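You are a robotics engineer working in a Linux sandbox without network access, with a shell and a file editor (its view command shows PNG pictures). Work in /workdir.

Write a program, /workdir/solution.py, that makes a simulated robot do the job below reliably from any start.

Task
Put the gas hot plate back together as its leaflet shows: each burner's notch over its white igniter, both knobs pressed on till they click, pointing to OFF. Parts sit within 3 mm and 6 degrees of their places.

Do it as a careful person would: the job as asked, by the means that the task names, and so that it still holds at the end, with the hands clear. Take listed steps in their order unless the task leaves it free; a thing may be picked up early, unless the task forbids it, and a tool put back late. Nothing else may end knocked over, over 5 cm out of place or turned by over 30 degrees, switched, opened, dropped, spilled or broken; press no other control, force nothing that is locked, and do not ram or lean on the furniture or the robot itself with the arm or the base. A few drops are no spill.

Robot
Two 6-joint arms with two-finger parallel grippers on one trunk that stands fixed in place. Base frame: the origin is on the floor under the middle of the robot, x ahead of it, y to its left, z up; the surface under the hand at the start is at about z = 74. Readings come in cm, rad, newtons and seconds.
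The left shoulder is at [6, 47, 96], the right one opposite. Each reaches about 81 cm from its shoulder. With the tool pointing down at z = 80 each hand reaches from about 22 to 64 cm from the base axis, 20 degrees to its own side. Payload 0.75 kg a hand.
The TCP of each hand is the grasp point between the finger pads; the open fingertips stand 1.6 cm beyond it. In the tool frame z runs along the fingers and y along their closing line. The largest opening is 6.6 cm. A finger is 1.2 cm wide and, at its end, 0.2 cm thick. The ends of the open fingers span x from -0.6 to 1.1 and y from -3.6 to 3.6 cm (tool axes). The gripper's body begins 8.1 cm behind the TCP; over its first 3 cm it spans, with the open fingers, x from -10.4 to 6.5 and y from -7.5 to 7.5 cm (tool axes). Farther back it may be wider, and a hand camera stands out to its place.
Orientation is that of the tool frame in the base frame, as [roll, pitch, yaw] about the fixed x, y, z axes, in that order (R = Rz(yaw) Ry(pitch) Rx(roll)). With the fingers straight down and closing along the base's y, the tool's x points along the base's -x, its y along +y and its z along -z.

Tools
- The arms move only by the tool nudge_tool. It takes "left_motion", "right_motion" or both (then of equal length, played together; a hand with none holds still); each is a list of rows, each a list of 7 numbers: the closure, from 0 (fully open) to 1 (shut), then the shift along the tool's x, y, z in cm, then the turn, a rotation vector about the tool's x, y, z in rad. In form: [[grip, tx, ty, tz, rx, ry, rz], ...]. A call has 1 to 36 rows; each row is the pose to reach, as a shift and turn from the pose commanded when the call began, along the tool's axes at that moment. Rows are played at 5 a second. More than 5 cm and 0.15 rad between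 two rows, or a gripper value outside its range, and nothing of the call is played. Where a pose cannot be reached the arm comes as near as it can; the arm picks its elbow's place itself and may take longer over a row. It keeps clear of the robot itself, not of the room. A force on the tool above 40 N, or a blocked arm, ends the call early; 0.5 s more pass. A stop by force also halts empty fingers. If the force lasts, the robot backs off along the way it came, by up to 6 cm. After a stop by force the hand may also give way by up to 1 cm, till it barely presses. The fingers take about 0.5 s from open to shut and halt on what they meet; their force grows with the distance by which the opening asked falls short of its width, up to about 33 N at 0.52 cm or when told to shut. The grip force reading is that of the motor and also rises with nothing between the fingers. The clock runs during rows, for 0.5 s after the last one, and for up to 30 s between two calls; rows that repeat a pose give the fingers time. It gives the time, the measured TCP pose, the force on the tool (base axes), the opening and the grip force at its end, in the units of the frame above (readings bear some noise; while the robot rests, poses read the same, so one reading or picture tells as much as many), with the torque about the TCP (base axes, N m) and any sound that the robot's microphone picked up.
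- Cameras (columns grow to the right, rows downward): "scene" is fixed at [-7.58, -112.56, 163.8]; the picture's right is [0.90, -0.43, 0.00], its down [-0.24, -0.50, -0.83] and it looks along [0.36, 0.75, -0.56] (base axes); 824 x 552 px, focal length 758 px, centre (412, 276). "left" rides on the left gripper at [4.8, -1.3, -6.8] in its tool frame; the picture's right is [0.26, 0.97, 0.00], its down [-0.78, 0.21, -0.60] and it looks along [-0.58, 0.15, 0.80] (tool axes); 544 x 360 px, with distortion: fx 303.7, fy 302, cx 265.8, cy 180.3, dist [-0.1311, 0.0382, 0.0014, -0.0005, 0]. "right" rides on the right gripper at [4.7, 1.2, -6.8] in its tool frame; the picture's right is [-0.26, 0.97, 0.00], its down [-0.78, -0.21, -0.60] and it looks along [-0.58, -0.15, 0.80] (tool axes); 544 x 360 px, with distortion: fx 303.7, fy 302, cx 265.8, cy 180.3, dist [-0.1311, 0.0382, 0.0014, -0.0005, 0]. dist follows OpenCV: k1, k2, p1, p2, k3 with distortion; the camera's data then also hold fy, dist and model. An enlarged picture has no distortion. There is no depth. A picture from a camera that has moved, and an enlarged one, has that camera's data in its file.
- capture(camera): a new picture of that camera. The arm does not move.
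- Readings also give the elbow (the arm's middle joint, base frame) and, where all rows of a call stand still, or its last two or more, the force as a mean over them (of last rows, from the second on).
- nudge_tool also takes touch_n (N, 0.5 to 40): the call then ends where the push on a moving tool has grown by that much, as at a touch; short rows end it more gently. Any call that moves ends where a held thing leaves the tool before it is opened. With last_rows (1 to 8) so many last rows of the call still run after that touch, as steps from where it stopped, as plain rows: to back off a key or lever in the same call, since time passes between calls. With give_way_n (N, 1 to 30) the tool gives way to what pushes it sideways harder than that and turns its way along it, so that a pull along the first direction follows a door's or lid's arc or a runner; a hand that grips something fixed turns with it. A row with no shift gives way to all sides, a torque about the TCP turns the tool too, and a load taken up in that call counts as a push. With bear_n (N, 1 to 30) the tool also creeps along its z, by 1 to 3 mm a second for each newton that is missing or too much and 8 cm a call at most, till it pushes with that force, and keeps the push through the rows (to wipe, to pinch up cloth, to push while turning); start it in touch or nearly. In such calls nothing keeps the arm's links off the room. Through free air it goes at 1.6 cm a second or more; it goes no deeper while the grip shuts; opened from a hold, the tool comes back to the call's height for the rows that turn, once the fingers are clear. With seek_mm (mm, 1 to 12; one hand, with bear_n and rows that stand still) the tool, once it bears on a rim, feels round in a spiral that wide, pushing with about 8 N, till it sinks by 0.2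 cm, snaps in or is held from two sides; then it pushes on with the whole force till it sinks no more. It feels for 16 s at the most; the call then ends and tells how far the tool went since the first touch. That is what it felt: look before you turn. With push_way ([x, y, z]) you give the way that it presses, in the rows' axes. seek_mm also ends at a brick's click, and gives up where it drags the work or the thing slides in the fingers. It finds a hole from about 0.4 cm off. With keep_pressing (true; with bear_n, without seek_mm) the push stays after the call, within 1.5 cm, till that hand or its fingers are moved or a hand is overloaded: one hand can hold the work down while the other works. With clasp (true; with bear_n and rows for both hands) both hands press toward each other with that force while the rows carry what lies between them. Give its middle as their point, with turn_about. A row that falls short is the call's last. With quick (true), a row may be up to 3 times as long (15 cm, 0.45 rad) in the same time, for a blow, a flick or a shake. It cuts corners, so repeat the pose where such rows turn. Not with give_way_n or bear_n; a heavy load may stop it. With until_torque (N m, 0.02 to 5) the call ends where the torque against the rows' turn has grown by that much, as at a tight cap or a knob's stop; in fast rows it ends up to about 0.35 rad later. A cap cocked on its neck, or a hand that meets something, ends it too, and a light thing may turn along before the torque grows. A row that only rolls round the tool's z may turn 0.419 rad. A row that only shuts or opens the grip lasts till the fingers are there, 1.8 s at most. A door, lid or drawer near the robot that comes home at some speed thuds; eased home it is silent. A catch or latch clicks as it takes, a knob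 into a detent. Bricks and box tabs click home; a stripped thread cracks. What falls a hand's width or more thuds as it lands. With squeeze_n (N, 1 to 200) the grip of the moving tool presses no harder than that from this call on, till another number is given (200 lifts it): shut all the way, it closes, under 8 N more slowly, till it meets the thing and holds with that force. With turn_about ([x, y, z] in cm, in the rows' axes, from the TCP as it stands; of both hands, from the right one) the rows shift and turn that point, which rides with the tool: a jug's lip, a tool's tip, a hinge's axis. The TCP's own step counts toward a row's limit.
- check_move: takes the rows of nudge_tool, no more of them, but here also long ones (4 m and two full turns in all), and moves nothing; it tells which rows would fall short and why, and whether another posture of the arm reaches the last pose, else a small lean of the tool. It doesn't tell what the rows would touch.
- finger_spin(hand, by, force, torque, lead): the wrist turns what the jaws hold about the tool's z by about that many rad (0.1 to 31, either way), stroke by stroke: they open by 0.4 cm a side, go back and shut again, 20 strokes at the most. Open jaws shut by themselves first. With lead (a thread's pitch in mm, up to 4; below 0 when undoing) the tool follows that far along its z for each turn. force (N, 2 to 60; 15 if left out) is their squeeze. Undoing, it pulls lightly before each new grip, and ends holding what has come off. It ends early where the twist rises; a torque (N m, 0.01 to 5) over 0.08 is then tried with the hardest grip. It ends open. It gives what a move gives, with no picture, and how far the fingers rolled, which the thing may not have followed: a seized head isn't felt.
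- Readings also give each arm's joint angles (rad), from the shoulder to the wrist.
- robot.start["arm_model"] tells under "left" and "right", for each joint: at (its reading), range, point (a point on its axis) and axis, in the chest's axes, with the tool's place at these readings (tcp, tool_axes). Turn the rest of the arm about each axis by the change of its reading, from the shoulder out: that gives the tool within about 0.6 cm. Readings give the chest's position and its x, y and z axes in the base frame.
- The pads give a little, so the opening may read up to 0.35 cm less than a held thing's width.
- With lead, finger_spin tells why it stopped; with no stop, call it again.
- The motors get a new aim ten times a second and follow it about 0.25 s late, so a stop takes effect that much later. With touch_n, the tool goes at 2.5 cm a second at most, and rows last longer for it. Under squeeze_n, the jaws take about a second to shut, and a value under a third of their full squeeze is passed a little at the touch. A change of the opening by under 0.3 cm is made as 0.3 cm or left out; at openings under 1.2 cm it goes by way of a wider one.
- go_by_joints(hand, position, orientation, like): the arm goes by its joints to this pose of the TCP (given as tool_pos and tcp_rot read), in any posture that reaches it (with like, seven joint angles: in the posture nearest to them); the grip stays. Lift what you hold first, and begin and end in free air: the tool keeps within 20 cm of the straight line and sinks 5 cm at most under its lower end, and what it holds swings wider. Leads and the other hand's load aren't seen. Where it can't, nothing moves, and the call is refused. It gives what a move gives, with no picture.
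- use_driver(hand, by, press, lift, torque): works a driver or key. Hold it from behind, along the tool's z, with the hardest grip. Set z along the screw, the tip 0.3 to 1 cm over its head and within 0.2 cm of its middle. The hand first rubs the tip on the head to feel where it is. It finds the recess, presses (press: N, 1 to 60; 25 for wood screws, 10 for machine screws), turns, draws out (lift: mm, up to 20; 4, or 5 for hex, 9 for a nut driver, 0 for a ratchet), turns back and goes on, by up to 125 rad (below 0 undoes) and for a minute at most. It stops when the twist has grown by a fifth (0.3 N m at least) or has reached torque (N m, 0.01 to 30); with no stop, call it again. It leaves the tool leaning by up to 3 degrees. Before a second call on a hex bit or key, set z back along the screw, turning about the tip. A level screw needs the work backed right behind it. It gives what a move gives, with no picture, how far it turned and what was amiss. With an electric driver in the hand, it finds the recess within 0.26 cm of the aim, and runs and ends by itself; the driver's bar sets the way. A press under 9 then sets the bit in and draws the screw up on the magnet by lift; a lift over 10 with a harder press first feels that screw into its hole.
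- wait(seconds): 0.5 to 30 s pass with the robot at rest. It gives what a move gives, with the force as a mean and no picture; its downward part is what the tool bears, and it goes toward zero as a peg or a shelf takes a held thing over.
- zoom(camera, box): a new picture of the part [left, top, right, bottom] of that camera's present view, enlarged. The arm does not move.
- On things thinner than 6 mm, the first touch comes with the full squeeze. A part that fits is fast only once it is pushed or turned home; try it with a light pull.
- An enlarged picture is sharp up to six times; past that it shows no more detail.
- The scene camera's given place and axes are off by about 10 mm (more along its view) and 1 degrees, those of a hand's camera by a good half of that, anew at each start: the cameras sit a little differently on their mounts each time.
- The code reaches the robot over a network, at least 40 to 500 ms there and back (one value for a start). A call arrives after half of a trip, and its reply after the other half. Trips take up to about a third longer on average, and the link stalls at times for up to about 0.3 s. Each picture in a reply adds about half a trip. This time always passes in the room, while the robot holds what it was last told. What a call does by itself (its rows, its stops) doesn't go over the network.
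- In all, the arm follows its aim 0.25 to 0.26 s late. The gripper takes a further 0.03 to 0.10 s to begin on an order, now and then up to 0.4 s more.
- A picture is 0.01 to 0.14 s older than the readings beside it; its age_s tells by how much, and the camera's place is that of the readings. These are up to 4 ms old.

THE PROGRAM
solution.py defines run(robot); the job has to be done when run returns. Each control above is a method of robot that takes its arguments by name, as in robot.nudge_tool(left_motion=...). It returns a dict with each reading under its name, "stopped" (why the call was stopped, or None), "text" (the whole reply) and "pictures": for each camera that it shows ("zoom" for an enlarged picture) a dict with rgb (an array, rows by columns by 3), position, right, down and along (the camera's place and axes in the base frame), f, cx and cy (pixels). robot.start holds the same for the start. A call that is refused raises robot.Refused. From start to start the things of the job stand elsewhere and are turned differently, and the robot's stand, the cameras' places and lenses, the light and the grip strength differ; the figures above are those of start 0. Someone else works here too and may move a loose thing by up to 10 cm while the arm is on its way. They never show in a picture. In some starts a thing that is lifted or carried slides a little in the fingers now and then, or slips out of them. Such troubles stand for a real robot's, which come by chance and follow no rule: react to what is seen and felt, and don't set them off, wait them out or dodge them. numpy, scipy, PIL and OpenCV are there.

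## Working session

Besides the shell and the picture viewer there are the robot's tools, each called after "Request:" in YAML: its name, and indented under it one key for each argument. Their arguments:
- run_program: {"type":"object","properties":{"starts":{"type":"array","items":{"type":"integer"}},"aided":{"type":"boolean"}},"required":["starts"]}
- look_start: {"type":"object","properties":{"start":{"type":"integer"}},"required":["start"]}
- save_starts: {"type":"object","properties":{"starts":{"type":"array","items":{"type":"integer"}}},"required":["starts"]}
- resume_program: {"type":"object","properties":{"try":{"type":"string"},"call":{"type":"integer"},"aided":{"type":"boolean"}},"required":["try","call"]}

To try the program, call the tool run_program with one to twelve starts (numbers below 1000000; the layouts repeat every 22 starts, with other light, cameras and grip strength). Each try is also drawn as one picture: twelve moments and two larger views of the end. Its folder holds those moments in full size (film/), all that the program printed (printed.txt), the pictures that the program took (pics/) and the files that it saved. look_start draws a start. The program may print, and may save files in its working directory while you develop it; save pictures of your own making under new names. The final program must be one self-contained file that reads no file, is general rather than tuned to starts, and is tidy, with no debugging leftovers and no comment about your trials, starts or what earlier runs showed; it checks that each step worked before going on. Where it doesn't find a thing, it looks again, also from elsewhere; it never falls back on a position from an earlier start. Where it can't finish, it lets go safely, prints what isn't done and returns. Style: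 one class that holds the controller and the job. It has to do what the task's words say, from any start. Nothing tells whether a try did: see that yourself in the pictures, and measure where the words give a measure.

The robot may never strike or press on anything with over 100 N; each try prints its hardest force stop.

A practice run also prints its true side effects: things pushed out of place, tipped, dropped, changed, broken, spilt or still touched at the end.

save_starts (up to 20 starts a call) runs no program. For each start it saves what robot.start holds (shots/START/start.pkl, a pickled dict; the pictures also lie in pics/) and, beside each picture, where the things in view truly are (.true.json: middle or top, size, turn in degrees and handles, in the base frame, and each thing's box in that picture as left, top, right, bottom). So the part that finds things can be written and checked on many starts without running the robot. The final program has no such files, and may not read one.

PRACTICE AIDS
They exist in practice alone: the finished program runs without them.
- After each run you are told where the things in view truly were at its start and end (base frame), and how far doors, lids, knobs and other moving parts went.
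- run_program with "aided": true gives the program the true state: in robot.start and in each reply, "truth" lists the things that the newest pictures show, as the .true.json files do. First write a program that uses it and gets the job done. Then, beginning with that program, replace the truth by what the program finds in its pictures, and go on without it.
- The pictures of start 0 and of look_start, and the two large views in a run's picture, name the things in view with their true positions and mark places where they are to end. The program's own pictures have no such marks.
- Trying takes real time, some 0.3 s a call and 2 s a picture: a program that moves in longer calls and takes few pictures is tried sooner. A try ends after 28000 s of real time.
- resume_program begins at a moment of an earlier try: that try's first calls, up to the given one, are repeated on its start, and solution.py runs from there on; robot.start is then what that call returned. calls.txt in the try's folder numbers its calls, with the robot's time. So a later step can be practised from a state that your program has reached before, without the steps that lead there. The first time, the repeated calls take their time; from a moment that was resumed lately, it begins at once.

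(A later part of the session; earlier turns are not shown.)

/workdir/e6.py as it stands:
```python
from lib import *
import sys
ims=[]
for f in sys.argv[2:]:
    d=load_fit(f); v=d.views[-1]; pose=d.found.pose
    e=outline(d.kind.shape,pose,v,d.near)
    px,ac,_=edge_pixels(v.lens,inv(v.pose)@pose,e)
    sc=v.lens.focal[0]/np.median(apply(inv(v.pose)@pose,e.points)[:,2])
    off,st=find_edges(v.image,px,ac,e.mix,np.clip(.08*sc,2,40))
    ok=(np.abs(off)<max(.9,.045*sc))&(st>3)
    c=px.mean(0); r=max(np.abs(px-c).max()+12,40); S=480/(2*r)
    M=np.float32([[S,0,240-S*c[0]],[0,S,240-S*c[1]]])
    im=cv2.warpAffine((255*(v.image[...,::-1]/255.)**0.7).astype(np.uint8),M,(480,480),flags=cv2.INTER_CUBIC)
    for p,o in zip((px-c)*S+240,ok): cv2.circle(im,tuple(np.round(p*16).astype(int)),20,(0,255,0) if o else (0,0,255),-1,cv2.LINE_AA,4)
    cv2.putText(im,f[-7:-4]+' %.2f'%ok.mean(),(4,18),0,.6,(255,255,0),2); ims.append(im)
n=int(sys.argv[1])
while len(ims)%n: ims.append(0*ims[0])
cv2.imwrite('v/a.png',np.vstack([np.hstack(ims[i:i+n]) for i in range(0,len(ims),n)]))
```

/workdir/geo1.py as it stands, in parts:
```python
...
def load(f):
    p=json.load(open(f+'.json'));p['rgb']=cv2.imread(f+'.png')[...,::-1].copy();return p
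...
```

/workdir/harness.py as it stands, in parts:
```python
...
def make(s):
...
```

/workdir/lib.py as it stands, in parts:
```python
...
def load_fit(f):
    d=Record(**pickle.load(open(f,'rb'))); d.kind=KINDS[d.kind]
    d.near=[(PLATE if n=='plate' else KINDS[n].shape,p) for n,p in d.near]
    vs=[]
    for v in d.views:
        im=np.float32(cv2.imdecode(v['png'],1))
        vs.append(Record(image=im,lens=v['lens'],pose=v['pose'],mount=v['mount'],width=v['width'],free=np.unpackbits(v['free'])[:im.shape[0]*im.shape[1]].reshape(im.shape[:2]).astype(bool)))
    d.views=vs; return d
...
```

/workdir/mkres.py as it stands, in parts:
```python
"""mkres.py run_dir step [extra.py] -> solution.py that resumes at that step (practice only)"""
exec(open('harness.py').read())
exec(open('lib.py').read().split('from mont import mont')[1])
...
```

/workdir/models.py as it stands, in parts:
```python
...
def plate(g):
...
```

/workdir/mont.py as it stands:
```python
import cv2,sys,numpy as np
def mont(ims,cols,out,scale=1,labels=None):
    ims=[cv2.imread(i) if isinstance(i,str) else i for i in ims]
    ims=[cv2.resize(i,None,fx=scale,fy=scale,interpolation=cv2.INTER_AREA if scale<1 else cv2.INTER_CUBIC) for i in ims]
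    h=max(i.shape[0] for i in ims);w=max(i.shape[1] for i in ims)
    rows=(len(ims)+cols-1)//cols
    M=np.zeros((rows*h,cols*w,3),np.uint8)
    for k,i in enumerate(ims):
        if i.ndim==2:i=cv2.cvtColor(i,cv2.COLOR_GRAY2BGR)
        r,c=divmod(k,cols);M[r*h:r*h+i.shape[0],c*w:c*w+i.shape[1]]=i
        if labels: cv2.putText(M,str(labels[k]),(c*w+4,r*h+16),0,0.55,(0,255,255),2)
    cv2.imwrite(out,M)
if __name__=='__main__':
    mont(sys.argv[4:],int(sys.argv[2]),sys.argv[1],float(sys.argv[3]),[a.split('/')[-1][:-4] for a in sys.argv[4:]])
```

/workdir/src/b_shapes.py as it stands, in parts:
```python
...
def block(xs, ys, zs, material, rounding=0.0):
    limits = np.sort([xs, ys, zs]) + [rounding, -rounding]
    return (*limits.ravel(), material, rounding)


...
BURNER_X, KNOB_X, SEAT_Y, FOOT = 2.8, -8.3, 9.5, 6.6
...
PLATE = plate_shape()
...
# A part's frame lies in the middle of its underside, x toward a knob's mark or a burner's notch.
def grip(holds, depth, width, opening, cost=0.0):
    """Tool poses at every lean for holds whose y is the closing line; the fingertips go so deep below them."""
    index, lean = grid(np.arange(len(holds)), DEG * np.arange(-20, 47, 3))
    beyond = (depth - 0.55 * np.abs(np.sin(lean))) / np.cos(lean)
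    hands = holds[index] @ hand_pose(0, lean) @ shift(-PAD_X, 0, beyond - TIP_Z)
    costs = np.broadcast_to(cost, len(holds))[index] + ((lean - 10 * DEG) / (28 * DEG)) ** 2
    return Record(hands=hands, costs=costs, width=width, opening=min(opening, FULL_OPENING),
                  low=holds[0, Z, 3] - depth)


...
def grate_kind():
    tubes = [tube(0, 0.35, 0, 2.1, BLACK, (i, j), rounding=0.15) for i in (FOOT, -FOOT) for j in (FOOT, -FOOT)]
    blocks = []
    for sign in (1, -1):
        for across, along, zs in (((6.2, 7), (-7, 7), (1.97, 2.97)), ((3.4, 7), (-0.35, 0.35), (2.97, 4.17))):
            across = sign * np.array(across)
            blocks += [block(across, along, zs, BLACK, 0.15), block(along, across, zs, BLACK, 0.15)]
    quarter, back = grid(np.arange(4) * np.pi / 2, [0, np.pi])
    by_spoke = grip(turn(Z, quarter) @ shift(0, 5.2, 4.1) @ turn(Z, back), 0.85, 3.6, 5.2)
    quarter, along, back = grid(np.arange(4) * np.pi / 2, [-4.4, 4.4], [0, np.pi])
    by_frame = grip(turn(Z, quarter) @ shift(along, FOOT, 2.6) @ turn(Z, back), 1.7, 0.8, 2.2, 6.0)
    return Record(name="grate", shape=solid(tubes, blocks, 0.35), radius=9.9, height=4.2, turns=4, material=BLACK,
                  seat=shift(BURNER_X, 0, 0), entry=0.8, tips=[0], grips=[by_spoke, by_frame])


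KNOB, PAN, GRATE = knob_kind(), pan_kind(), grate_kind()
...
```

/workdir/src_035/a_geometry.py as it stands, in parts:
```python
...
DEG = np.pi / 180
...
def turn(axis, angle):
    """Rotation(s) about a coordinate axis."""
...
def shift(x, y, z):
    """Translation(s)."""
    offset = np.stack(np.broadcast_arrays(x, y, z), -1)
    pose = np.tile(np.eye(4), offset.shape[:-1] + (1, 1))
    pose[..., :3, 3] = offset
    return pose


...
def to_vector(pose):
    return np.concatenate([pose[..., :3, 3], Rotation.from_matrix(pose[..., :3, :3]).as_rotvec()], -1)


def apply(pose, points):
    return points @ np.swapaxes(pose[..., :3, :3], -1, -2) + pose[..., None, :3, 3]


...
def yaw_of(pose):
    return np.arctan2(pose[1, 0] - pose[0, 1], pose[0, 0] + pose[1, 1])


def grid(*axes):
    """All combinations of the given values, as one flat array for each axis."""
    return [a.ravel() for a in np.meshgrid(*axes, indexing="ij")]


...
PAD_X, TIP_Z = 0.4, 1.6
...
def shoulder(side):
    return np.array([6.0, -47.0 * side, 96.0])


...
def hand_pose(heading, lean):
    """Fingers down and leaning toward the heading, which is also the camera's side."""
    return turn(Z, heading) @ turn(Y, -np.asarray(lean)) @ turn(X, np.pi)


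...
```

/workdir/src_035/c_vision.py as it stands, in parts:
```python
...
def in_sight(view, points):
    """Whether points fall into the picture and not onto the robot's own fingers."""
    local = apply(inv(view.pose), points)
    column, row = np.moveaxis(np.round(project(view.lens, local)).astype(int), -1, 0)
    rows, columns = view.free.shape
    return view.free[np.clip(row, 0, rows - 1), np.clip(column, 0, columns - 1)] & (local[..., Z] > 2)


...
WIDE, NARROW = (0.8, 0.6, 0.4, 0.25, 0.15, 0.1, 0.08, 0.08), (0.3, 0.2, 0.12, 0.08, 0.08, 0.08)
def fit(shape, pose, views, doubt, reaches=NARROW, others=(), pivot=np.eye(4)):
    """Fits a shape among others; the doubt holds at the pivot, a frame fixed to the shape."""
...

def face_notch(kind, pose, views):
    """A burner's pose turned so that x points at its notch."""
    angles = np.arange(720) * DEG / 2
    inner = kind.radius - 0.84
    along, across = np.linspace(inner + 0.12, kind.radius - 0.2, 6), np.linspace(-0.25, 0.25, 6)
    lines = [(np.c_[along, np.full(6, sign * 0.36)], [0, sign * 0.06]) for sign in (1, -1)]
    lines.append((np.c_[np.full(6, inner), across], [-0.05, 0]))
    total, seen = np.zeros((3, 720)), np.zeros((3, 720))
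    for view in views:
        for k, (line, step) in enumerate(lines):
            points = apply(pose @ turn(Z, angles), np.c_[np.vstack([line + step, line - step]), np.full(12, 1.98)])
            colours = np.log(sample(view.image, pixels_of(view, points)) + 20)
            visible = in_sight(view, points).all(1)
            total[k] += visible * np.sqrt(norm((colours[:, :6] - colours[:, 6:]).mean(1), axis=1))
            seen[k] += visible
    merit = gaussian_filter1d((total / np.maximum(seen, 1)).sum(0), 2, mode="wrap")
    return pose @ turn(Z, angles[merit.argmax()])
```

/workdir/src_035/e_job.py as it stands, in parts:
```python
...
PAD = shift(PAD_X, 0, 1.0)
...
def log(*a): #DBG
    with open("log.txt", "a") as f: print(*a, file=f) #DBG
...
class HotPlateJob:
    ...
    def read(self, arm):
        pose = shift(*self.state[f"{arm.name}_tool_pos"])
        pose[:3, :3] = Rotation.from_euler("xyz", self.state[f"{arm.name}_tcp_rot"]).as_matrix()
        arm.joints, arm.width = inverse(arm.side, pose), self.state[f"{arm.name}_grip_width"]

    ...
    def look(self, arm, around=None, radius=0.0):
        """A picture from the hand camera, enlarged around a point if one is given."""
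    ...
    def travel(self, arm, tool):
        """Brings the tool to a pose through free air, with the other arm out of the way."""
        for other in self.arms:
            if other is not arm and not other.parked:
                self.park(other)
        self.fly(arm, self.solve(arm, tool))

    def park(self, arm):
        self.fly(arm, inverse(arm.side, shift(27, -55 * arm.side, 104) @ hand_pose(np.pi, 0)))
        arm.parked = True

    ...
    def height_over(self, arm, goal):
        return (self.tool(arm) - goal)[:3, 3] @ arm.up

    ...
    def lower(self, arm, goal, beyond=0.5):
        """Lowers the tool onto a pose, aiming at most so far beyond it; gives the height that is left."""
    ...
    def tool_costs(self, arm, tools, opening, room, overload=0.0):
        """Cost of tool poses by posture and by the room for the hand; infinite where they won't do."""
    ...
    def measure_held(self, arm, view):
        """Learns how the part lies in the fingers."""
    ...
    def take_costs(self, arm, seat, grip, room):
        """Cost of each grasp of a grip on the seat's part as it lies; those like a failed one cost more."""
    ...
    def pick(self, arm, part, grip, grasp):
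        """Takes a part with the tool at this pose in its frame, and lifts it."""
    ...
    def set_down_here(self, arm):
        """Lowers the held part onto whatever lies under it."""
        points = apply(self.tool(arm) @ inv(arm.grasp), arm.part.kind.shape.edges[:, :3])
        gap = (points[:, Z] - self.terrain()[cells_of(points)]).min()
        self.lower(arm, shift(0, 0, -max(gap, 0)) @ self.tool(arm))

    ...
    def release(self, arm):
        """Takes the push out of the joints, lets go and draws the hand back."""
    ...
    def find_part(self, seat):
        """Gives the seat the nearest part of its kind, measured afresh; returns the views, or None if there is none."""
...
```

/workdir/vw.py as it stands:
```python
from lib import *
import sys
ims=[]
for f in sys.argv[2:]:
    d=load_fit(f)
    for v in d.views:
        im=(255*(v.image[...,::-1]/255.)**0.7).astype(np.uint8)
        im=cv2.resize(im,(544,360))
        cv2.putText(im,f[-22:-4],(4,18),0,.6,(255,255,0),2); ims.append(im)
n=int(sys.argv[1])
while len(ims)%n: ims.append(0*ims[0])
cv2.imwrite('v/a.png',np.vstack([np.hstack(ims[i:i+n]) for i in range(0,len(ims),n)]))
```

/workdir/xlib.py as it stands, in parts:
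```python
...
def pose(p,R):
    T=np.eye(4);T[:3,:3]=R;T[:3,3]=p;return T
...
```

```bash
cd /workdir; grep -v "fit[0-9]" runs/036_start11/log.txt | sed 's/ err \[.*//' | awk '{$1=$1};1' | cut -c1-120 | grep -v "^lower\|^settle"; sed -n 36,161p runs/035_start11/log.txt | grep "seat error\|NOTE\|==\|heard\|press\|lower\|plan" | awk '{$1=$1};1' | cut -c1-120
```

```text
plan cost 7.5 right w0.8 lean 25 None [inf 7.5]
at grasp [ 0.012 0.062 0.031 -0.003 -0.002 -0. ]
width 0.76
held width 0.78 [-0.138 0.037 0.02 0.006 0.003 -0.011]
SQUEEZE 0.8 40 24.1 0.78 None
held width 0.78 [-0.136 0.032 0.014 0.006 0.003 -0.013]
SQUEEZE 0.8 30 25.1 0.78 None
held width 0.78 [-0.139 0.034 0.019 0.006 0.004 -0.013]
SQUEEZE 0.8 26 25.7 0.78 None
held width 0.78 [-0.139 0.034 0.017 0.006 0.003 -0.012]
SQUEEZE 0.8 23 25.0 0.78 None
held width 0.78 [-0.139 0.033 0.017 0.006 0.003 -0.011]
SQUEEZE 0.8 20 24.8 0.78 None
held width 0.78 [-0.14 0.034 0.018 0.006 0.003 -0.01 ]
SQUEEZE 0.8 17 15.4 0.8 None
held width 0.8 [-0.143 0.034 0.019 0.006 0.003 -0.007]
SQUEEZE 0.8 14 15.3 0.8 None
held width 0.8 [-0.14 0.032 0.009 0.005 0.003 -0.007]
SQUEEZE 0.8 11 10.2 0.82 None
held width 0.82 [-0.139 0.03 0.007 0.005 0.003 -0.008]
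SQUEEZE 0.8 9 10.4 0.82 None
held width 0.82 [-0.139 0.031 0.007 0.005 0.003 -0.008]
SQUEEZE 0.8 7 7.6 0.82 None
held width 0.82 [-0.14 0.031 0.01 0.005 0.003 -0.007]
SQUEEZE 0.8 5 5.0 0.84 None
held width 0.84 [-0.141 0.031 0.011 0.006 0.003 -0.007]
plan cost 2.4 right w3.6 lean -20 None [inf 2.4]
at grasp [ 0.01 0.136 0.002 0.001 0.009 -0.006]
width 3.57
held width 3.57 [-0.047 -0.017 0.006 0.002 -0.008 0.003]
SQUEEZE 3.6 40 25.5 3.57 None
held width 3.57 [-0.042 -0.017 0.001 0.002 -0.008 0.003]
SQUEEZE 3.6 30 24.8 3.57 None
held width 3.57 [-0.044 -0.018 0.003 0.002 -0.008 0.003]
SQUEEZE 3.6 26 24.9 3.57 None
held width 3.57 [-0.047 -0.018 0.008 0.002 -0.009 0.003]
SQUEEZE 3.6 23 25.0 3.57 None
held width 3.57 [-0.047 -0.018 0.008 0.002 -0.009 0.003]
SQUEEZE 3.6 20 24.6 3.57 None
held width 3.57 [-0.046 -0.017 0.006 0.002 -0.009 0.003]
SQUEEZE 3.6 17 15.2 3.57 None
held width 3.57 [-0.046 -0.018 0.008 0.002 -0.009 0.003]
SQUEEZE 3.6 14 15.4 3.57 None
held width 3.57 [-0.043 -0.018 0.006 0.003 -0.009 0.003]
SQUEEZE 3.6 11 0.0 0.0 stopped in row 4 (right hand): the held thing left the tool; the commanded pose is now the measur
TROUBLE the grate has slipped
plan cost 7.5 right w0.8 lean 25 None [inf 7.5]
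at grasp [ 0.042 -0.287 0.047 0.012 0. 0.005]
width 0.76
held width 0.78 [-0.121 0.014 -0.035 0.004 0.002 -0.005]
SQUEEZE 0.8 40 25.2 0.78 None
held width 0.78 [-0.127 0.013 -0.033 0.004 0.002 -0.006]
SQUEEZE 0.8 30 24.9 0.78 None
held width 0.78 [-0.126 0.012 -0.037 0.004 0.002 -0.006]
SQUEEZE 0.8 26 24.9 0.78 None
held width 0.78 [-0.128 0.013 -0.032 0.004 0.002 -0.005]
SQUEEZE 0.8 23 24.7 0.78 None
held width 0.78 [-0.126 0.012 -0.036 0.004 0.002 -0.005]
SQUEEZE 0.8 20 24.4 0.78 None
held width 0.78 [-0.129 0.014 -0.029 0.005 0.002 -0.005]
SQUEEZE 0.8 17 15.3 0.8 None
held width 0.8 [-0.134 0.016 -0.019 0.005 0.002 -0. ]
SQUEEZE 0.8 14 15.4 0.8 None
held width 0.8 [-0.132 0.015 -0.029 0.005 0.002 -0.002]
SQUEEZE 0.8 11 10.0 0.8 None
held width 0.8 [-0.143 0.018 -0.003 0.006 0.002 0.002]
SQUEEZE 0.8 9 10.4 0.8 None
held width 0.8 [-0.142 0.018 -0.007 0.006 0.002 0.001]
SQUEEZE 0.8 7 8.0 0.82 None
held width 0.82 [-0.142 0.018 -0.009 0.006 0.002 0. ]
SQUEEZE 0.8 5 5.6 0.82 None
held width 0.82 [-0.142 0.018 -0.006 0.006 0.002 0.001]
== knob 9.5 911.3
plan cost 5.2 right w3.4 lean 31 None [inf 7. inf 5.2]
lower 0.11 [-0.29 -0.38 -0.2 ] [-7.3, -13.2, 5.2]
lower 0.05 [0.03 0.03 0.21] [0.1, 0.7, 5.1]
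lower -0.15 [0.05 0.05 0.19] [-0.4, -0.5, 8.1]
lower -0.35 [0.14 0.1 0.17] [1.9, 2.6, 9.0]
lower -0.55 [0.15 0.1 0.15] [-3.3, -6.6, 8.5]
lower -0.75 [0.16 0.13 0.08] [0.3, -0.4, 12.3]
lower -0.77 [0.16 0.13 0.06] [0.4, -1.8, 11.2]
press -1.07 [0.17 0.14 0.05] [-0.7, -2.2, 13.8]
press -1.37 [0.18 0.15 0.04] [-4.3, -6.0, 16.0]
press -1.67 [0.2 0.17 0.03] [-6.0, -8.1, 18.2]
press -1.97 [ 0.23 0.2 -0.01] [-10.8, -15.0, 20.5]
press -2.27 [ 0.25 0.23 -0.04] [-7.4, -8.8, 21.4]
press -2.57 [ 0.28 0.26 -0.09] [-11.2, -16.7, 23.3]
press -2.87 [ 0.39 0.34 -0.18] [-10.5, -15.3, 24.5]
press -3.17 [ 0.44 0.42 -0.3 ] [-11.6, -16.0, 24.6]
heard: snap
press -3.47 [ 0.48 0.42 -0.33] [-11.7, -15.1, 27.1]
seat error [ 0.01 0.02 -0.05] tilt 0.8 yaw 2.2
== knob -9.5 1014.0
plan cost 3.6 right w3.4 lean 19 None [inf inf 9.8 3.6]
lower 0.25 [-0.32 -0.44 -0.04] [-6.8, -11.9, 5.2]
lower 0.05 [-0.24 -0.42 -0.2 ] [-6.0, -11.5, 5.8]
lower -0.01 [0.08 0.06 0.81] [-2.6, -3.9, 14.3]
lower -0.7 [0.02 0.25 0.06] [-2.4, -2.9, 15.4]
press -1.0 [0.03 0.25 0.02] [-1.3, -3.0, 18.0]
press -1.3 [ 0.06 0.25 -0.01] [-5.0, -5.8, 21.8]
press -1.6 [ 0.06 0.25 -0.04] [-6.6, -6.8, 24.0]
press -1.9 [ 0.06 0.32 -0.27] [-7.6, -7.8, 23.6]
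press -2.2 [ 0.07 0.33 -0.28] [-8.9, -8.4, 27.6]
press -2.5 [ 0.08 0.34 -0.3 ] [-11.3, -10.5, 31.8]
press -2.8 [ 0.1 0.34 -0.3 ] [-12.8, -13.5, 34.6]
STOP stopped in row 2 (right hand): the force on the tool passed its limit at 44 N (the readings are from after the stop
seat error [-0. -0.04 0.05] tilt 0.2 yaw 0.2
NOTE check failed
seat error [ 0. -0.02 0.15] tilt 0.0 yaw 0.4
plan cost 0.4 right w1.2 lean 10 None [ inf 15.9 0.4 2.4]
lower -0.03 [0.15 0.08 0.2 ] [2.5, 1.4, 5.3]
lower -0.23 [ 0.12 0.07 -0.01] [2.3, 1.9, 4.8]
lower -0.06 [-0.02 -0. 0.08] [2.4, 0.5, 5.8]
lower -0.26 [0.01 0.03 0.04] [0.0, -0.8, 6.6]
press -0.56 [0.02 0.06 0.01] [2.5, 3.7, 13.8]
press -0.86 [ 0.03 0.07 -0.01] [1.5, 3.0, 17.8]
press -1.16 [ 0.05 0.06 -0.03] [-1.1, 0.8, 20.7]
heard: snap
press -1.46 [ 0.01 0.02 -0.13] [-2.1, -0.9, 23.6]
seat error [-0.02 0.01 -0.07] tilt 0.6 yaw -0.6
```

```bash
cd /workdir; cat > ex1.py <<'EOF'
    seat = job.seats[9]
    arm = job.arms[1]
    for a in job.arms: job.park(a)
    quarter, along, back = grid(np.arange(4) * np.pi / 2, [-3.2, 3.2], [0, np.pi])
    for depth, lean in ((1.7, 20), (1.05, 20), (1.05, 40), (0.85, 40), (0.85, 20)):
        g = grip(turn(Z, quarter) @ shift(along, FOOT, 2.6) @ turn(Z, back), depth, 0.8, 2.2)
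        g.costs = 50 * np.abs(np.arcsin(g.hands[:, 2, 0]) - lean * DEG)
        GRATE.grips = [g]
        try:
            job.find_part(seat)
            room = job.room(seat.part)
            c = job.take_costs(arm, seat, g, room)
            grasp = g.hands[c.argmin()]
            log("TEST", depth, lean, round(np.arcsin(grasp[2, 0]) / DEG), c.min(), (grasp @ PAD)[:3, 3], grasp[:3, 2])
            home = seat.part.pose @ grasp
            job.pick(arm, seat.part, g, grasp)
            for k in range(2):
                job.travel(arm, shift(-12, -4, 5) @ home)
                job.measure_held(arm, job.look(arm))
                job.travel(arm, shift(0, 0, 3) @ home)
                job.measure_held(arm, job.look(arm))
            job.lower(arm, shift(0, 0, 1.5) @ home)
            for n in (17, 11, 7, 5):
                job.state = robot.nudge_tool(**{arm.name + "_motion": [[1, 0, 0, 0, 0, 0, 0]] * 10}, squeeze_n=n)
                job.read(arm)
                log("SQUEEZE", n, job.state[arm.name + "_grasp_force"], arm.width, job.state["stopped"])
                job.measure_held(arm, job.look(arm))
                if abs(to_vector(inv(arm.planned) @ arm.grasp)[3:]).max() > 0.06: break
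        except Trouble as t:
            log("TROUBLE", t)
        robot.nudge_tool(**{arm.name + "_motion": [[1, 0, 0, 0, 0, 0, 0]]}, squeeze_n=200)
        if arm.part: job.set_down_here(arm)
        job.release(arm)
    return
EOF
python mkres.py runs/035_start11 9 ex1.py
```

```text
resume 035_start11 call 660
```

Request:
resume_program:
  try: "035_start11"
  call: 660

```text
start 11: the program ran to its end; ended at 3059 s after 214 calls; force stops 1, the hardest at 40 N; side effects: none; picture: runs/037_start11/film.png
truly, at the start (base frame, cm): gas hot plate middle [56.5, -4.9, 79.1], turned -89.0 degrees; drip pan middle [36.7, 32.8, 75.9], turned -70.0 degrees; large burner middle [34.7, 13.2, 76.2], turned 33.0 degrees; large burner cap middle [38.1, 4.8, 75.8], turned -89.0 degrees; burner grate middle [58.3, 29.1, 77.3], turned -92.0 degrees; drip pan middle [40.6, -44.7, 75.9], turned -107.0 degrees; small burner middle [36.9, -25.8, 76.2], turned -85.0 degrees; small burner cap middle [40.9, -15.4, 75.8], turned -88.0 degrees; burner grate middle [63.1, -33.6, 76.7], turned 6.0 degrees; burner knob middle [31.3, 3.0, 76.0], turned 20.0 degrees; burner knob middle [31.5, -6.5, 76.0], turned 28.0 degrees; hot plate board middle [50.2, -5.0, 74.6], turned -89.0 degrees
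truly, at the end (base frame, cm): gas hot plate middle [56.6, -4.8, 79.1], turned -89.0 degrees; drip pan middle [58.5, 4.6, 81.5], turned 98.0 degrees; large burner middle [58.4, 4.7, 82.4], turned -89.0 degrees; large burner cap middle [58.4, 4.7, 83.4], turned -157.0 degrees; burner grate middle [58.5, 4.6, 82.9], turned 1.0 degrees; drip pan middle [58.8, -14.3, 81.5], turned 90.0 degrees; burner grate middle [57.9, -46.0, 77.3], turned -178.0 degrees; burner knob middle [47.4, 4.5, 82.4], turned -77.0 degrees; tealight warmer leaflet middle [81.9, -49.5, 87.3], turned -90.0 degrees
```

```bash
cd /workdir; grep -v "fit[0-9]" runs/037_start11/log.txt | sed 's/ err \[.*//' | awk '{$1=$1};1' | cut -c1-100 | grep -v "^lower\|^settle" | sed 's/held width/h/' | paste -sd'|' | sed 's/|TEST/\nTEST/g'
```

```text
TEST 1.7 20 19 1.3856041416121814 [-6.6 -2.872 1.646] [ 0. 0.326 -0.946]|at grasp [-0.036 0.006 0.174 0.002 0.003 -0.003]|width 0.57|h 0.71 [ 0.112 0.035 -0.109 0.007 -0.007 0.054]|TROUBLE the grate has slipped|STOP stopped in row 2 (right hand): the force on the tool passed its limit at 40 N (the readings are|SURVEY 1 5|found grate 0.73 [ 57.8 -42.6 75.1] tilt 4 yaw 5
TEST 1.05 20 19 1.275134358005925 [-6.6 -3.095 2.296] [ 0. 0.326 -0.946]|at grasp [ 0.008 -0.011 -0.003 -0.001 -0.002 0.006]|width 0.78|TROUBLE the grate has slipped|SURVEY 2 5|found grate 0.74 [ 57.6 -43.6 74.5] tilt 1 yaw 4
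TEST 1.05 40 40 0.33328555752484174 [-6.6 -3.001 2.363] [ 0. 0.643 -0.766]|at grasp [ 0.121 -0.25 0.215 0.004 0.005 -0.002]|width 0.78|TROUBLE the grate has slipped|SURVEY 3 4|found grate 0.74 [ 57.2 -44.3 74.5] tilt 1 yaw 4
TEST 0.85 40 40 0.33967890281978386 [-6.6 -3.169 2.563] [ 0. 0.643 -0.766]|at grasp [ 0.121 -0.186 0.089 0.007 0.005 0.003]|width 0.78|TROUBLE the grate has slipped|SURVEY 4 4|found grate 0.73 [ 57.4 -44.8 74.5] tilt 1 yaw 4
TEST 0.85 20 19 1.2985335583804438 [-6.6 -3.164 2.496] [ 0. 0.326 -0.946]|at grasp [ 0.085 -0.082 0.157 0.003 0.002 -0.002]|width 0.78|TROUBLE the grate has slipped
```

```bash
cd /workdir; grep "fit[0-9]" runs/037_start11/log.txt | awk '{$1=$1};1' | cut -c1-100 | head -24; python vw.py 3 runs/037_start11/fit00[4-7].pkl runs/037_start11/fit01[1-3].pkl
```

```text
[fit1] grate 0.88 624 n1 [ 62.38 -33.41 74.54] tilt 5.0 yaw 6.0
[fit2] grate 0.88 623 n1 [ 62.38 -33.41 74.54] tilt 5.0 yaw 6.0
[fit3] grate 0.84 84 n1 [ 62.38 -33.4 74.52] tilt 5.0 yaw 6.1
[fit4] grate 0.81 57 n1 [ 62.38 -33.44 74.49] tilt 5.0 yaw 6.1
[fit5] grate 0.76 41 n4 [ 62.83 -33.83 77.42] tilt 6.2 yaw 3.0
[fit6] grate 0.01 3 n8 [ 52.38 -37.07 83.88] tilt 0.1 yaw 5.4
[fit7] grate 0.06 42 n1 [ 53.31 -37.05 83.94] tilt 0.9 yaw 2.5
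[fit8] grate 0.68 490 n1 [ 57.77 -42.9 74.37] tilt 0.8 yaw 4.9
[fit9] grate 0.63 460 n1 [ 57.76 -42.89 74.41] tilt 0.0 yaw 4.9
[fit10] grate 0.77 70 n3 [ 57.76 -42.84 74.45] tilt 0.1 yaw 4.8
[fit11] grate 0.73 56 n3 [ 57.74 -42.85 74.41] tilt 0.1 yaw 5.0
[fit12] grate 0.68 55 n3 [ 57.74 -42.86 74.39] tilt 0.1 yaw 4.9
[fit13] grate 0.39 26 n8 [ 57.83 -43. 77.45] tilt 0.2 yaw 4.6
[fit14] grate 0.14 105 n1 [ 57.91 -43.08 77.17] tilt 0.4 yaw 4.6
[fit15] grate 0.62 452 n1 [ 57.62 -43.66 74.34] tilt 0.6 yaw 4.4
[fit16] grate 0.61 444 n1 [ 57.61 -43.65 74.34] tilt 0.0 yaw 4.1
[fit17] grate 0.57 74 n3 [ 57.66 -43.66 74.3 ] tilt 0.1 yaw 4.4
[fit18] grate 0.62 60 n3 [ 57.63 -43.67 74.28] tilt 0.1 yaw 4.4
[fit19] grate 0.67 64 n3 [ 57.63 -43.74 74.26] tilt 0.1 yaw 4.4
[fit20] grate 0.52 30 n8 [ 57.62 -43.99 77.29] tilt 0.7 yaw 4.4
[fit21] grate 0.14 101 n1 [ 57.59 -43.86 76.93] tilt 1.0 yaw 4.6
[fit22] grate 0.56 395 n1 [ 57.18 -44.34 74.34] tilt 0.3 yaw 3.9
[fit23] grate 0.57 408 n1 [ 57.18 -44.35 74.35] tilt 0.0 yaw 3.9
[fit24] grate 0.67 90 n3 [ 57.23 -44.31 74.49] tilt 0.0 yaw 3.9
```

View /workdir/v/a.png

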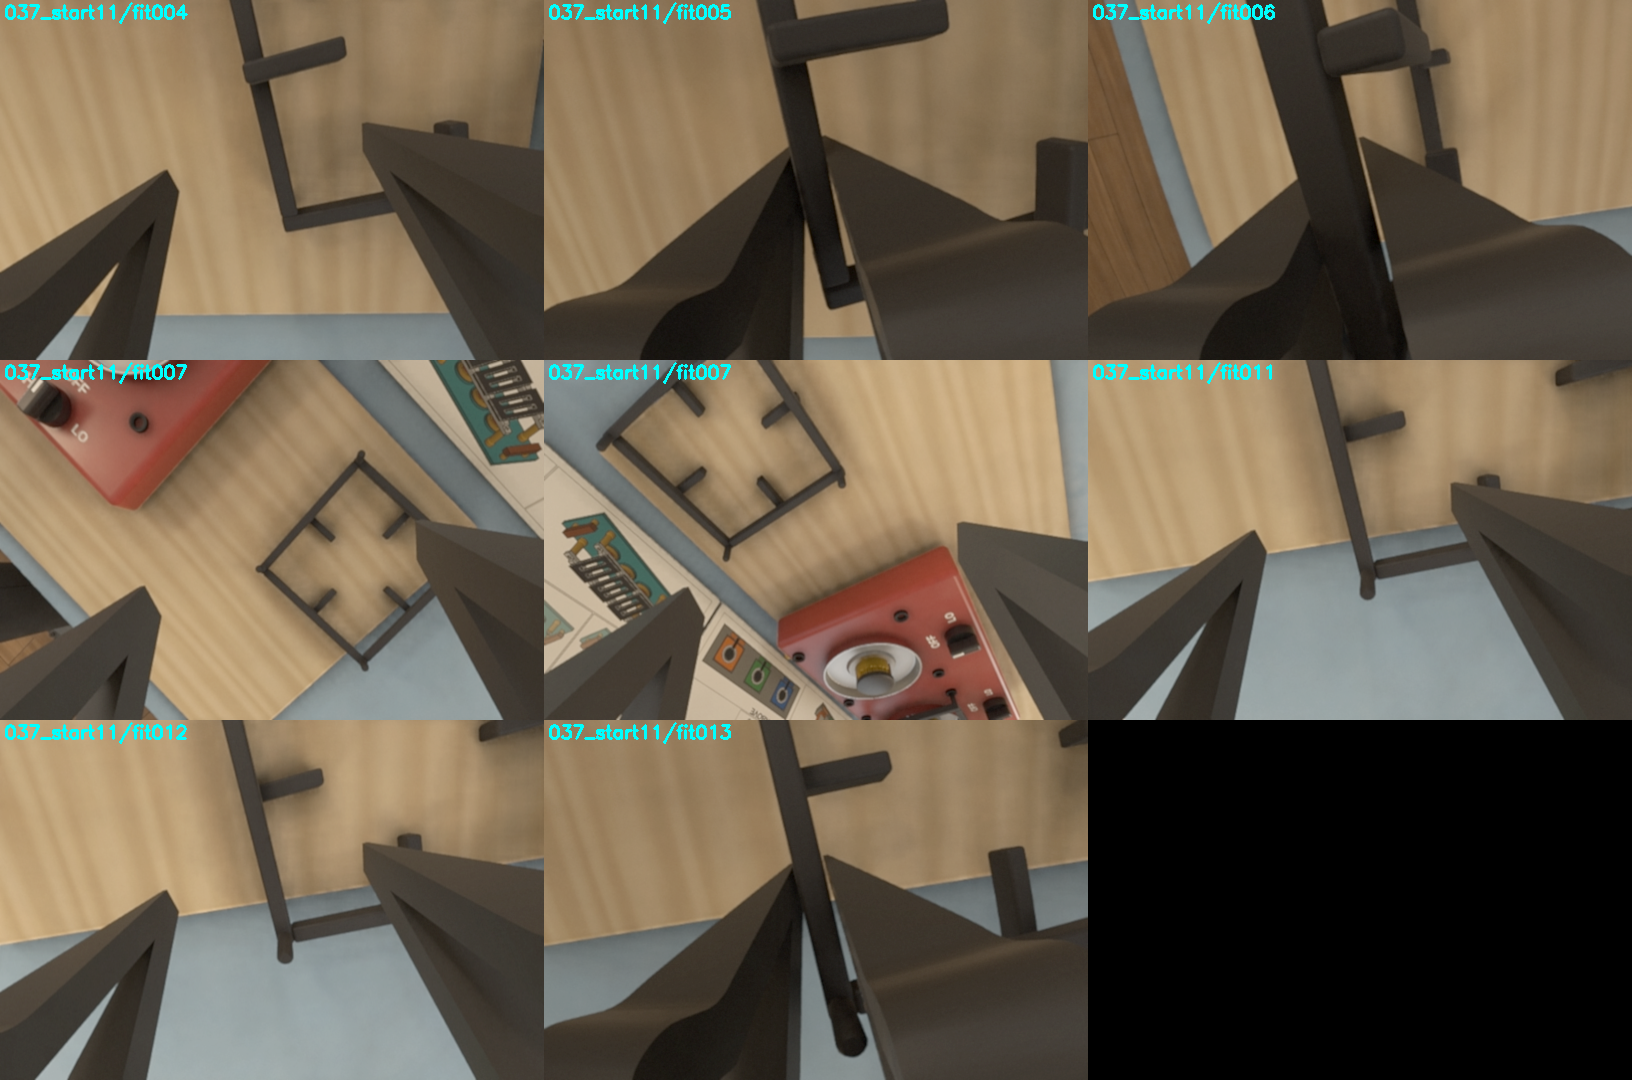

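```bash
cd /workdir; cat > ex1.py <<'EOF'
    seat = job.seats[9]
    arm = job.arms[1]
    for a in job.arms: job.park(a)
    quarter, along, back = grid(np.arange(4) * np.pi / 2, [-3.2, 3.2], [0, np.pi])
    spoke = GRATE.grips[0]
    for depth, lean in ((None, 20), (None, 40), (1.05, 40), (1.05, 20), (1.7, 20)):
        g = grip(turn(Z, quarter) @ shift(along, FOOT, 2.6) @ turn(Z, back), depth, 0.8, 2.2) if depth else spoke
        g.costs = 50 * np.abs(np.arcsin(g.hands[:, 2, 0]) - lean * DEG)
        GRATE.grips = [g]
        try:
            job.find_part(seat)
            room = job.room(seat.part)
            c = job.take_costs(arm, seat, g, room)
            grasp = g.hands[c.argmin()]
            log("TEST", depth, lean, round(np.arcsin(grasp[2, 0]) / DEG), round(c.min(), 1), (grasp @ PAD)[:3, 3], grasp[:3, 2])
            home = seat.part.pose @ grasp
            job.pick(arm, seat.part, g, grasp)
            for k in range(2):
                job.travel(arm, shift(-12, -4, 5) @ home)
                job.measure_held(arm, job.look(arm))
                job.travel(arm, shift(0, 0, 3) @ home)
                job.measure_held(arm, job.look(arm))
            job.lower(arm, shift(0, 0, 1.5) @ home)
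            for n in (17, 11, 7, 5):
                job.state = robot.nudge_tool(**{arm.name + "_motion": [[1, 0, 0, 0, 0, 0, 0]] * 10}, squeeze_n=n)
                job.read(arm)
                log("SQUEEZE", n, job.state[arm.name + "_grasp_force"], arm.width, job.state["stopped"])
                job.measure_held(arm, job.look(arm))
                if abs(to_vector(inv(arm.planned) @ arm.grasp)[3:]).max() > 0.06: break
        except Trouble as t:
            log("TROUBLE", t, arm.width)
            if job.height_over(arm, home) > 3.5 and arm.width > 0.5: return
        robot.nudge_tool(**{arm.name + "_motion": [[1, 0, 0, 0, 0, 0, 0]]}, squeeze_n=200)
        if arm.part: job.set_down_here(arm)
        job.release(arm)
    return
EOF
python mkres.py runs/035_start11 9 ex1.py
```

```text
resume 035_start11 call 660
```

Request:
resume_program:
  try: "035_start11"
  call: 660

```text
start 11: the program ran to its end; ended at 2780 s after 129 calls; force stops 4, the hardest at 40 N; side effects: hp grate small is still touched; picture: runs/038_start11/film.png
truly, at the start (base frame, cm): gas hot plate middle [56.5, -4.9, 79.1], turned -89.0 degrees; drip pan middle [36.7, 32.8, 75.9], turned -70.0 degrees; large burner middle [34.7, 13.2, 76.2], turned 33.0 degrees; large burner cap middle [38.1, 4.8, 75.8], turned -89.0 degrees; burner grate middle [58.3, 29.1, 77.3], turned -92.0 degrees; drip pan middle [40.6, -44.7, 75.9], turned -107.0 degrees; small burner middle [36.9, -25.8, 76.2], turned -85.0 degrees; small burner cap middle [40.9, -15.4, 75.8], turned -88.0 degrees; burner grate middle [63.1, -33.6, 76.7], turned 6.0 degrees; burner knob middle [31.3, 3.0, 76.0], turned 20.0 degrees; burner knob middle [31.5, -6.5, 76.0], turned 28.0 degrees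; hot plate board middle [50.2, -5.0, 74.6], turned -89.0 degrees
truly, at the end (base frame, cm): gas hot plate middle [56.6, -4.8, 79.1], turned -89.0 degrees; drip pan middle [58.5, 4.6, 81.5], turned 98.0 degrees; large burner middle [58.4, 4.7, 82.4], turned -89.0 degrees; large burner cap middle [58.4, 4.7, 83.4], turned -157.0 degrees; burner grate middle [58.5, 4.6, 82.9], turned 1.0 degrees; drip pan middle [58.8, -14.3, 81.5], turned 90.0 degrees; burner grate middle [60.9, -38.7, 82.3], turned -6.0 degrees; burner knob middle [47.4, 4.5, 82.4], turned -77.0 degrees; burner knob middle [47.7, -14.5, 82.4], turned -89.0 degrees; tealight warmer leaflet middle [82.4, -49.6, 87.3], turned -91.0 degrees; hot plate board middle [50.3, -5.0, 74.6], turned -89.0 degrees; soap dispenser leaflet middle [81.9, -7.0, 87.3], turned -90.0 degrees
```

```bash
cd /workdir; grep -v "fit[0-9]" runs/038_start11/log.txt | sed 's/ err \[.*//' | awk '{$1=$1};1' | cut -c1-100 | grep -v "^lower\|^settle" | sed 's/held width/h/' | paste -sd'|' | sed 's/|TEST/\nTEST/g'
```

```text
TEST None 20 19 1.8 [-5.2 0.036 3.996] [ 0. 0.326 -0.946]|at grasp [-0.042 -0.057 0.184 0.007 -0.003 -0.005]|width 3.57|h 3.57 [-0.032 -0.005 -0.166 0.009 -0.01 0.008]|heard: thud|STOP stopped in row 27 (right hand): the held thing left the tool; the commanded pose is now the mea|TROUBLE the right arm stopped: stopped in row 27 (right hand): the held thing left the tool; the com|SURVEY 1 5|found grate 0.97 [ 64.3 -38.2 74.6] tilt 5 yaw 82
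TEST None 40 40 0.6 [0.031 5.2 4.063] [ 0.643 -0. -0.766]|at grasp [-0. -0. 0.125 0. 0.001 -0.008]|width 3.57|h 3.57 [ 0.026 0.011 -0.181 0.003 -0.005 0.012]|h 3.57 [ 0.025 0.01 -0.18 0.004 -0.005 0.012]|h 3.57 [ 0.025 0.011 -0.181 0.004 -0.005 0.013]|h 3.57 [-0.228 0.004 0.11 0.016 -0.003 0.021]|h 3.57 [-0.229 0.011 0.109 0.018 -0.003 0.023]|SQUEEZE 17 14.7 3.59 None|h 3.59 [-0.233 0.013 0.11 0.019 -0.003 0.023]|SQUEEZE 11 10.9 3.61 None|h 3.61 [-0.302 -0.006 0.187 0.047 0.004 0.049]|SQUEEZE 7 7.7 3.61 None|h 3.61 [-0.304 -0.007 0.19 0.045 0.003 0.048]|SQUEEZE 5 4.6 3.63 None|h 3.63 [-0.304 -0.003 0.193 0.045 0.001 0.05 ]
TEST 1.05 40 40 0.4 [-3.001 6.6 2.363] [ 0.643 -0. -0.766]|at grasp [ 0.025 -0.191 0.103 0.007 0.002 -0. ]|width 0.78|h 0.8 [-0.031 0. -0.093 0.01 -0.008 0.019]|h 0.8 [-0.041 -0. -0.055 0.008 -0.003 0.016]|STOP stopped in row 8 (right hand): the force on the tool passed its limit at 40 N (the readings are|STOP stopped in row 17 (right hand): the force on the tool passed its limit at 40 N (the readings ar|STOP stopped in row 17 (right hand): the force on the tool passed its limit at 40 N (the readings ar|TROUBLE the grate has slipped 0.8
```

```bash
cd /workdir; cat > p6.py <<'EOF'
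exec(open('harness.py').read())
for s in map(int,sys.argv[1:]):
    job=make(s)
    for seat in job.seats[:8]:
        free=[p for p in job.parts if p.kind is seat.kind and all(o.part is not p for o in job.seats)]
        seat.part=min(free,key=lambda p:norm((p.pose-job.plate@seat.pose)[:3,3])); seat.part.pose=job.plate@seat.pose
    for seat in job.seats[8:]:
        free=[p for p in job.parts if p.kind is seat.kind and all(o.part is not p for o in job.seats)]
        seat.part=min(free,key=lambda p:norm((p.pose-job.plate@seat.pose)[:3,3])); room=job.room(seat.part)
        arm=min(job.arms,key=lambda a:norm(shoulder(a.side)-seat.part.pose[:3,3]))
        out=[]
        for L in (40,46,52,55,58,61):
            lean=L*DEG; beyond=(0.85-0.55*np.sin(lean))/np.cos(lean)
            hands=turn(Z,np.repeat(np.arange(4),2)*np.pi/2)@shift(0,5.2,4.1)@turn(Z,[0,np.pi]*4)@hand_pose(0,lean)@shift(-PAD_X,0,beyond-TIP_Z)
            tools=job.plate@seat.pose@hands
            w=norm(tools[:,:3,3]-20*tools[:,:3,2]-shoulder(arm.side),axis=1)
            c=job.tool_costs(arm,tools,5.2,room)
            i=np.argsort(w)[:2]
            out.append(f"L{L} "+' '.join(f"{w[k]:.1f}({c[k]:.0f})" for k in i))
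        if float(out[1].split()[1][:4])>55.5: print(s,arm.name,' | '.join(out))
        seat.part.pose=job.plate@seat.pose
EOF
python p6.py $(seq 0 21)
```

```text
1 left L40 62.6(inf) 64.3(inf) | L46 61.4(inf) 63.4(inf) | L52 60.3(inf) 62.7(inf) | L55 59.9(inf) 62.4(inf) | L58 59.5(inf) 62.1(inf) | L61 59.1(inf) 61.9(inf)
6 left L40 58.8(5) 61.7(inf) | L46 57.5(3) 61.0(inf) | L52 56.3(2) 60.3(inf) | L55 55.8(2) 60.1(inf) | L58 55.4(2) 59.9(inf) | L61 55.0(3) 59.7(inf)
13 left L40 60.7(inf) 60.9(inf) | L46 59.6(inf) 59.8(inf) | L52 58.7(5) 59.0(6) | L55 58.3(4) 58.6(5) | L58 58.0(4) 58.2(4) | L61 57.7(5) 58.0(4)
14 left L40 61.7(inf) 62.4(inf) | L46 60.6(inf) 61.4(inf) | L52 59.6(inf) 60.6(inf) | L55 59.2(8) 60.2(inf) | L58 58.8(7) 59.9(inf) | L61 58.5(7) 59.6(inf)
17 right L40 56.8(2) 57.6(3) | L46 55.7(1) 56.6(2) | L52 54.7(1) 55.8(1) | L55 54.3(1) 55.4(1) | L58 53.9(1) 55.1(1) | L61 53.6(3) 54.9(1)
20 left L40 59.2(7) 59.9(inf) | L46 58.0(3) 58.9(6) | L52 57.0(2) 58.1(4) | L55 56.6(2) 57.7(3) | L58 56.3(2) 57.4(3) | L61 55.9(4) 57.1(3)
```

```bash
cd /workdir; cat > k1.py <<'EOF'
from lib import *
import sys,re
run=sys.argv[1]; y=float(sys.argv[2]); out=[]
for f in sorted(glob.glob(run+'/fit*.pkl')):
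    d=load_fit(f); plate=d.near[-1][1]
    pose=plate@shift(0,y,0)@KNOB.seat
    for v in d.views:
        if in_sight(v,apply(pose,np.array([[0,0,2.7],[1.5,0,2.7]]))).all():
            r=max((fit(KNOB.shape,pose@turn(Z,a),[v],[.3,.3,.2,.01,.01,.2],WIDE,[(PLATE,plate)]) for a in (0,.15,-.15)),key=lambda r:r.score*r.count)
            if r.score>.6 and r.count>25: out.append(f"{f[-7:-4]}:{yaw_of(inv(pose)@r.pose)/DEG:.1f}({r.score:.2f},{r.count})")
print(' '.join(out))
EOF
python k1.py runs/035_start11 9.5; grep -n "^==" -A1 runs/035_start11/log.txt | grep -o "== .*\|fit[0-9]*" | paste -sd' '; sed -n 56,84p runs/035_start11/log.txt | grep -v "press\|lower" | sed 's/ err \[.*//' | awk '{$1=$1};1' | cut -c1-100
```

```text
011:11.6(1.00,92) 040:11.5(0.97,99)
== knob 9.5 911.3 fit1 == knob -9.5 1014.0 fit12 == drip pan 9.5 1181.0 fit31 == drip pan -9.5 1302.7 fit41 == large burner 9.5 1416.4 fit50 == small burner -9.5 1540.0 fit60 == large cap 9.5 1743.8 fit77 == small cap -9.5 1871.6 fit86 == grate 9.5 2120.0 fit102 == grate -9.5 2363.0 fit115
plate 0.98 129 [0.062 0.032 0.123 0.001 0. 0. ]
settle 0 miss 0.10 h 0.15
[fit9] knob 0.79 53 n1 [46.56 4.5 82.89] tilt 0.5 yaw 1.5
held width 3.19 [-0.178 0.005 -0.219 0.015 0.018 -0.119]
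plate 0.98 130 [ 0.062 0.027 0.1 0.001 0. -0. ]
settle 1 miss 0.12 h -0.13
[fit10] knob 0.81 54 n1 [46.67 4.6 83.11] tilt 0.2 yaw 1.3
held width 3.19 [-0.18 0.004 -0.217 0.015 0.017 -0.119]
plate 0.99 132 [0.069 0.04 0.109 0.001 0. 0. ]
settle 2 miss 0.05 h 0.06
heard: snap
[fit11] knob 0.77 76 n3 [46.66 4.63 81.06] tilt 0.9 yaw 3.6
plate 0.98 182 [ 0.098 0.042 0.074 0.001 0. -0.001]
seat error [ 0.01 0.02 -0.05] tilt 0.8 yaw 2.2
```

```bash
cd /workdir; python - <<'EOF'
import re
def sub(f,old,new,n=1):
    s=open(f).read(); assert s.count(old)>=1,(f,old); open(f,'w').write(s.replace(old,new) if n==0 else s.replace(old,new,n))
B,C,D,E='src/b_shapes.py','src/c_vision.py','src/d_maps.py','src/e_job.py'
# grips
sub(B,'def grip(holds, depth, width, opening, cost=0.0):','def grip(holds, depth, width, opening, cost=0.0, most_lean=46):')
sub(B,'DEG * np.arange(-20, 47, 3))','DEG * np.arange(-20, most_lean + 1, 3))')
s=open(B).read()
old=s[s.index("    quarter, back = grid(np.arange(4)"):s.index('    return Record(name="grate"')]
sub(B,old,'''    quarter, back = grid(np.arange(4) * np.pi / 2, [0, np.pi])
    by_spoke = grip(turn(Z, quarter) @ shift(0, 5.2, 4.1) @ turn(Z, back), 0.85, 3.6, 5.2, most_lean=55)
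    quarter, along, back = grid(np.arange(4) * np.pi / 2, [-3.8, 3.8], [0, np.pi])
    by_frame = grip(turn(Z, quarter) @ shift(along, FOOT, 2.6) @ turn(Z, back), 0.95, 0.8, 2.4, 25.0)
''')
# mark
s=open(C).read()
old=s[s.index("def face_notch"):s.index("    total, seen = np.zeros((3, 720))")]
sub(C,old,'''def face_mark(kind, pose, views):
    """A knob's or burner's pose turned so that x points at its mark or notch, which is its shape's last block."""
    angles = np.arange(720) * DEG / 2
    inner, outer, _, half, z = kind.shape.blocks[-1, :5]
    along, across = np.linspace(inner + 0.12, outer - 0.3, 6), np.linspace(-0.7, 0.7, 6) * half
    lines = [(np.c_[along, np.full(6, sign * half)], [0, sign * 0.06]) for sign in (1, -1)]
    lines.append((np.c_[np.full(6, inner), across], [-0.05, 0]))
''')
sub(C,"np.full(12, 1.98)","np.full(12, z)")
sub(D,"face_notch","face_mark"); sub(E,"face_notch","face_mark")
EOF
cat > k2.py <<'EOF'
from lib import *
import sys,re
for run in sys.argv[1:]:
  out=[]; n=0
  for f in sorted(glob.glob(run+'/fit*.pkl')):
    d=pickle.load(open(f,'rb'))
    if d['kind']!='knob': continue
    d=load_fit(f); b=d.found
    if b.score<0.35: continue
    p=face_mark(KNOB,b.pose,d.views); n+=1
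    r=fit(KNOB.shape,p,d.views,d.doubt,NARROW,d.near,d.pivot)
    a0,a=yaw_of(inv(b.pose)@p)/DEG,yaw_of(inv(b.pose)@r.pose)/DEG
    if abs(a)>2 or abs(a0)>5: out.append(f"{f[-7:-4]}:{b.score:.2f}>{r.score:.2f} {a0:.0f}/{a:.0f}")
  print(run,n,' | '.join(out))
EOF
python k2.py runs/035_* runs/025_*
```

```text
runs/035_start1 27 025:1.00>0.78 -6/-3
runs/035_start11 30 011:0.77>1.00 12/11 | 026:0.99>0.87 -6/-3 | 027:0.94>0.95 -6/-2 | 028:0.94>0.88 -6/-3 | 029:0.94>0.78 -6/-4
runs/035_start13 21 018:0.93>0.99 4/2 | 021:0.92>0.94 3/2
runs/035_start6 26 016:0.54>0.52 179/179
runs/035_start7 40 011:0.44>0.30 -145/-144 | 016:0.98>0.57 6/6 | 017:0.71>0.40 5/5 | 018:0.87>0.55 5/5 | 019:0.85>0.51 5/4 | 020:0.72>0.40 17/17 | 030:0.62>0.46 37/37
runs/035_start9 23 002:0.76>0.70 -4/-5
runs/025_start1 27 021:0.97>0.95 -5/-1
runs/025_start11 131 
runs/025_start2 23 
runs/025_start20 22 017:0.76>0.41 -17/-17 | 018:0.81>0.69 -5/-4 | 020:0.85>0.74 -5/-3 | 021:0.78>0.72 -5/-3
runs/025_start7 117 
runs/025_start9 20 013:0.38>0.34 145/146 | 015:0.52>0.00 24/24 | 018:0.48>0.28 -76/-78 | 020:0.61>0.00 -128/-128 | 021:0.62>0.00 -128/-128 | 022:0.56>0.34 -103/-105 | 023:0.51>0.26 -26/-27 | 025:0.42>0.21 -25/-29 | 027:0.40>0.55 -96/-95
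```

```bash
cd /workdir; python e6.py 4 runs/035_start11/fit00[567].pkl runs/035_start11/fit010.pkl runs/035_start7/fit01[79].pkl runs/035_start7/fit020.pkl runs/035_start7/fit030.pkl;  sed -n 36,56p runs/035_start11/log.txt | grep -v "press\|lower" | sed 's/ err \[.*//' | awk '{$1=$1};1' | cut -c1-100
```

```text
== knob 9.5 911.3
[fit1] knob 0.88 141 n2 [31.38 3.16 74.91] tilt 31.6 yaw 108.0
[fit2] knob 0.87 139 n1 [31.38 3.16 74.91] tilt 31.6 yaw 108.2
plan cost 5.2 right w3.4 lean 31 None [inf 7. inf 5.2]
[fit3] knob 1.00 88 n1 [31.35 3.15 75.01] tilt 31.5 yaw 108.1
[fit4] knob 1.00 88 n1 [31.32 3.14 75.04] tilt 31.5 yaw 108.0
settle 0 miss 0.19 h 0.17
[fit5] knob 1.00 88 n1 [31.35 3.17 75.09] tilt 31.5 yaw 108.0
settle 1 miss 0.12 h 0.10
at grasp [ 0.072 -0.505 0.065 0.013 -0. 0.001]
width 3.34
[fit6] knob 0.78 50 n4 [31.18 2.85 77.89] tilt 30.9 yaw 107.7
held width 3.32 [-0.014 0.015 -0.198 0.003 0.005 0.01 ]
place tip 0 [ 0.95 0.88 1.06 -0.21 0.66 -2.8 ]
[fit7] knob 0.79 53 n4 [46.33 4.49 85.31] tilt 3.2 yaw 7.9
held width 3.19 [-0.178 0.01 -0.21 0.01 0.012 -0.116]
plate 0.98 128 [0.071 0.058 0.089 0.001 0. 0.001]
[fit8] knob 0.79 53 n1 [46.71 4.61 83.22] tilt 0.7 yaw 1.4
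held width 3.19 [-0.181 0.005 -0.215 0.016 0.018 -0.12 ]
plate 0.98 129 [0.062 0.032 0.123 0.001 0. 0. ]
```

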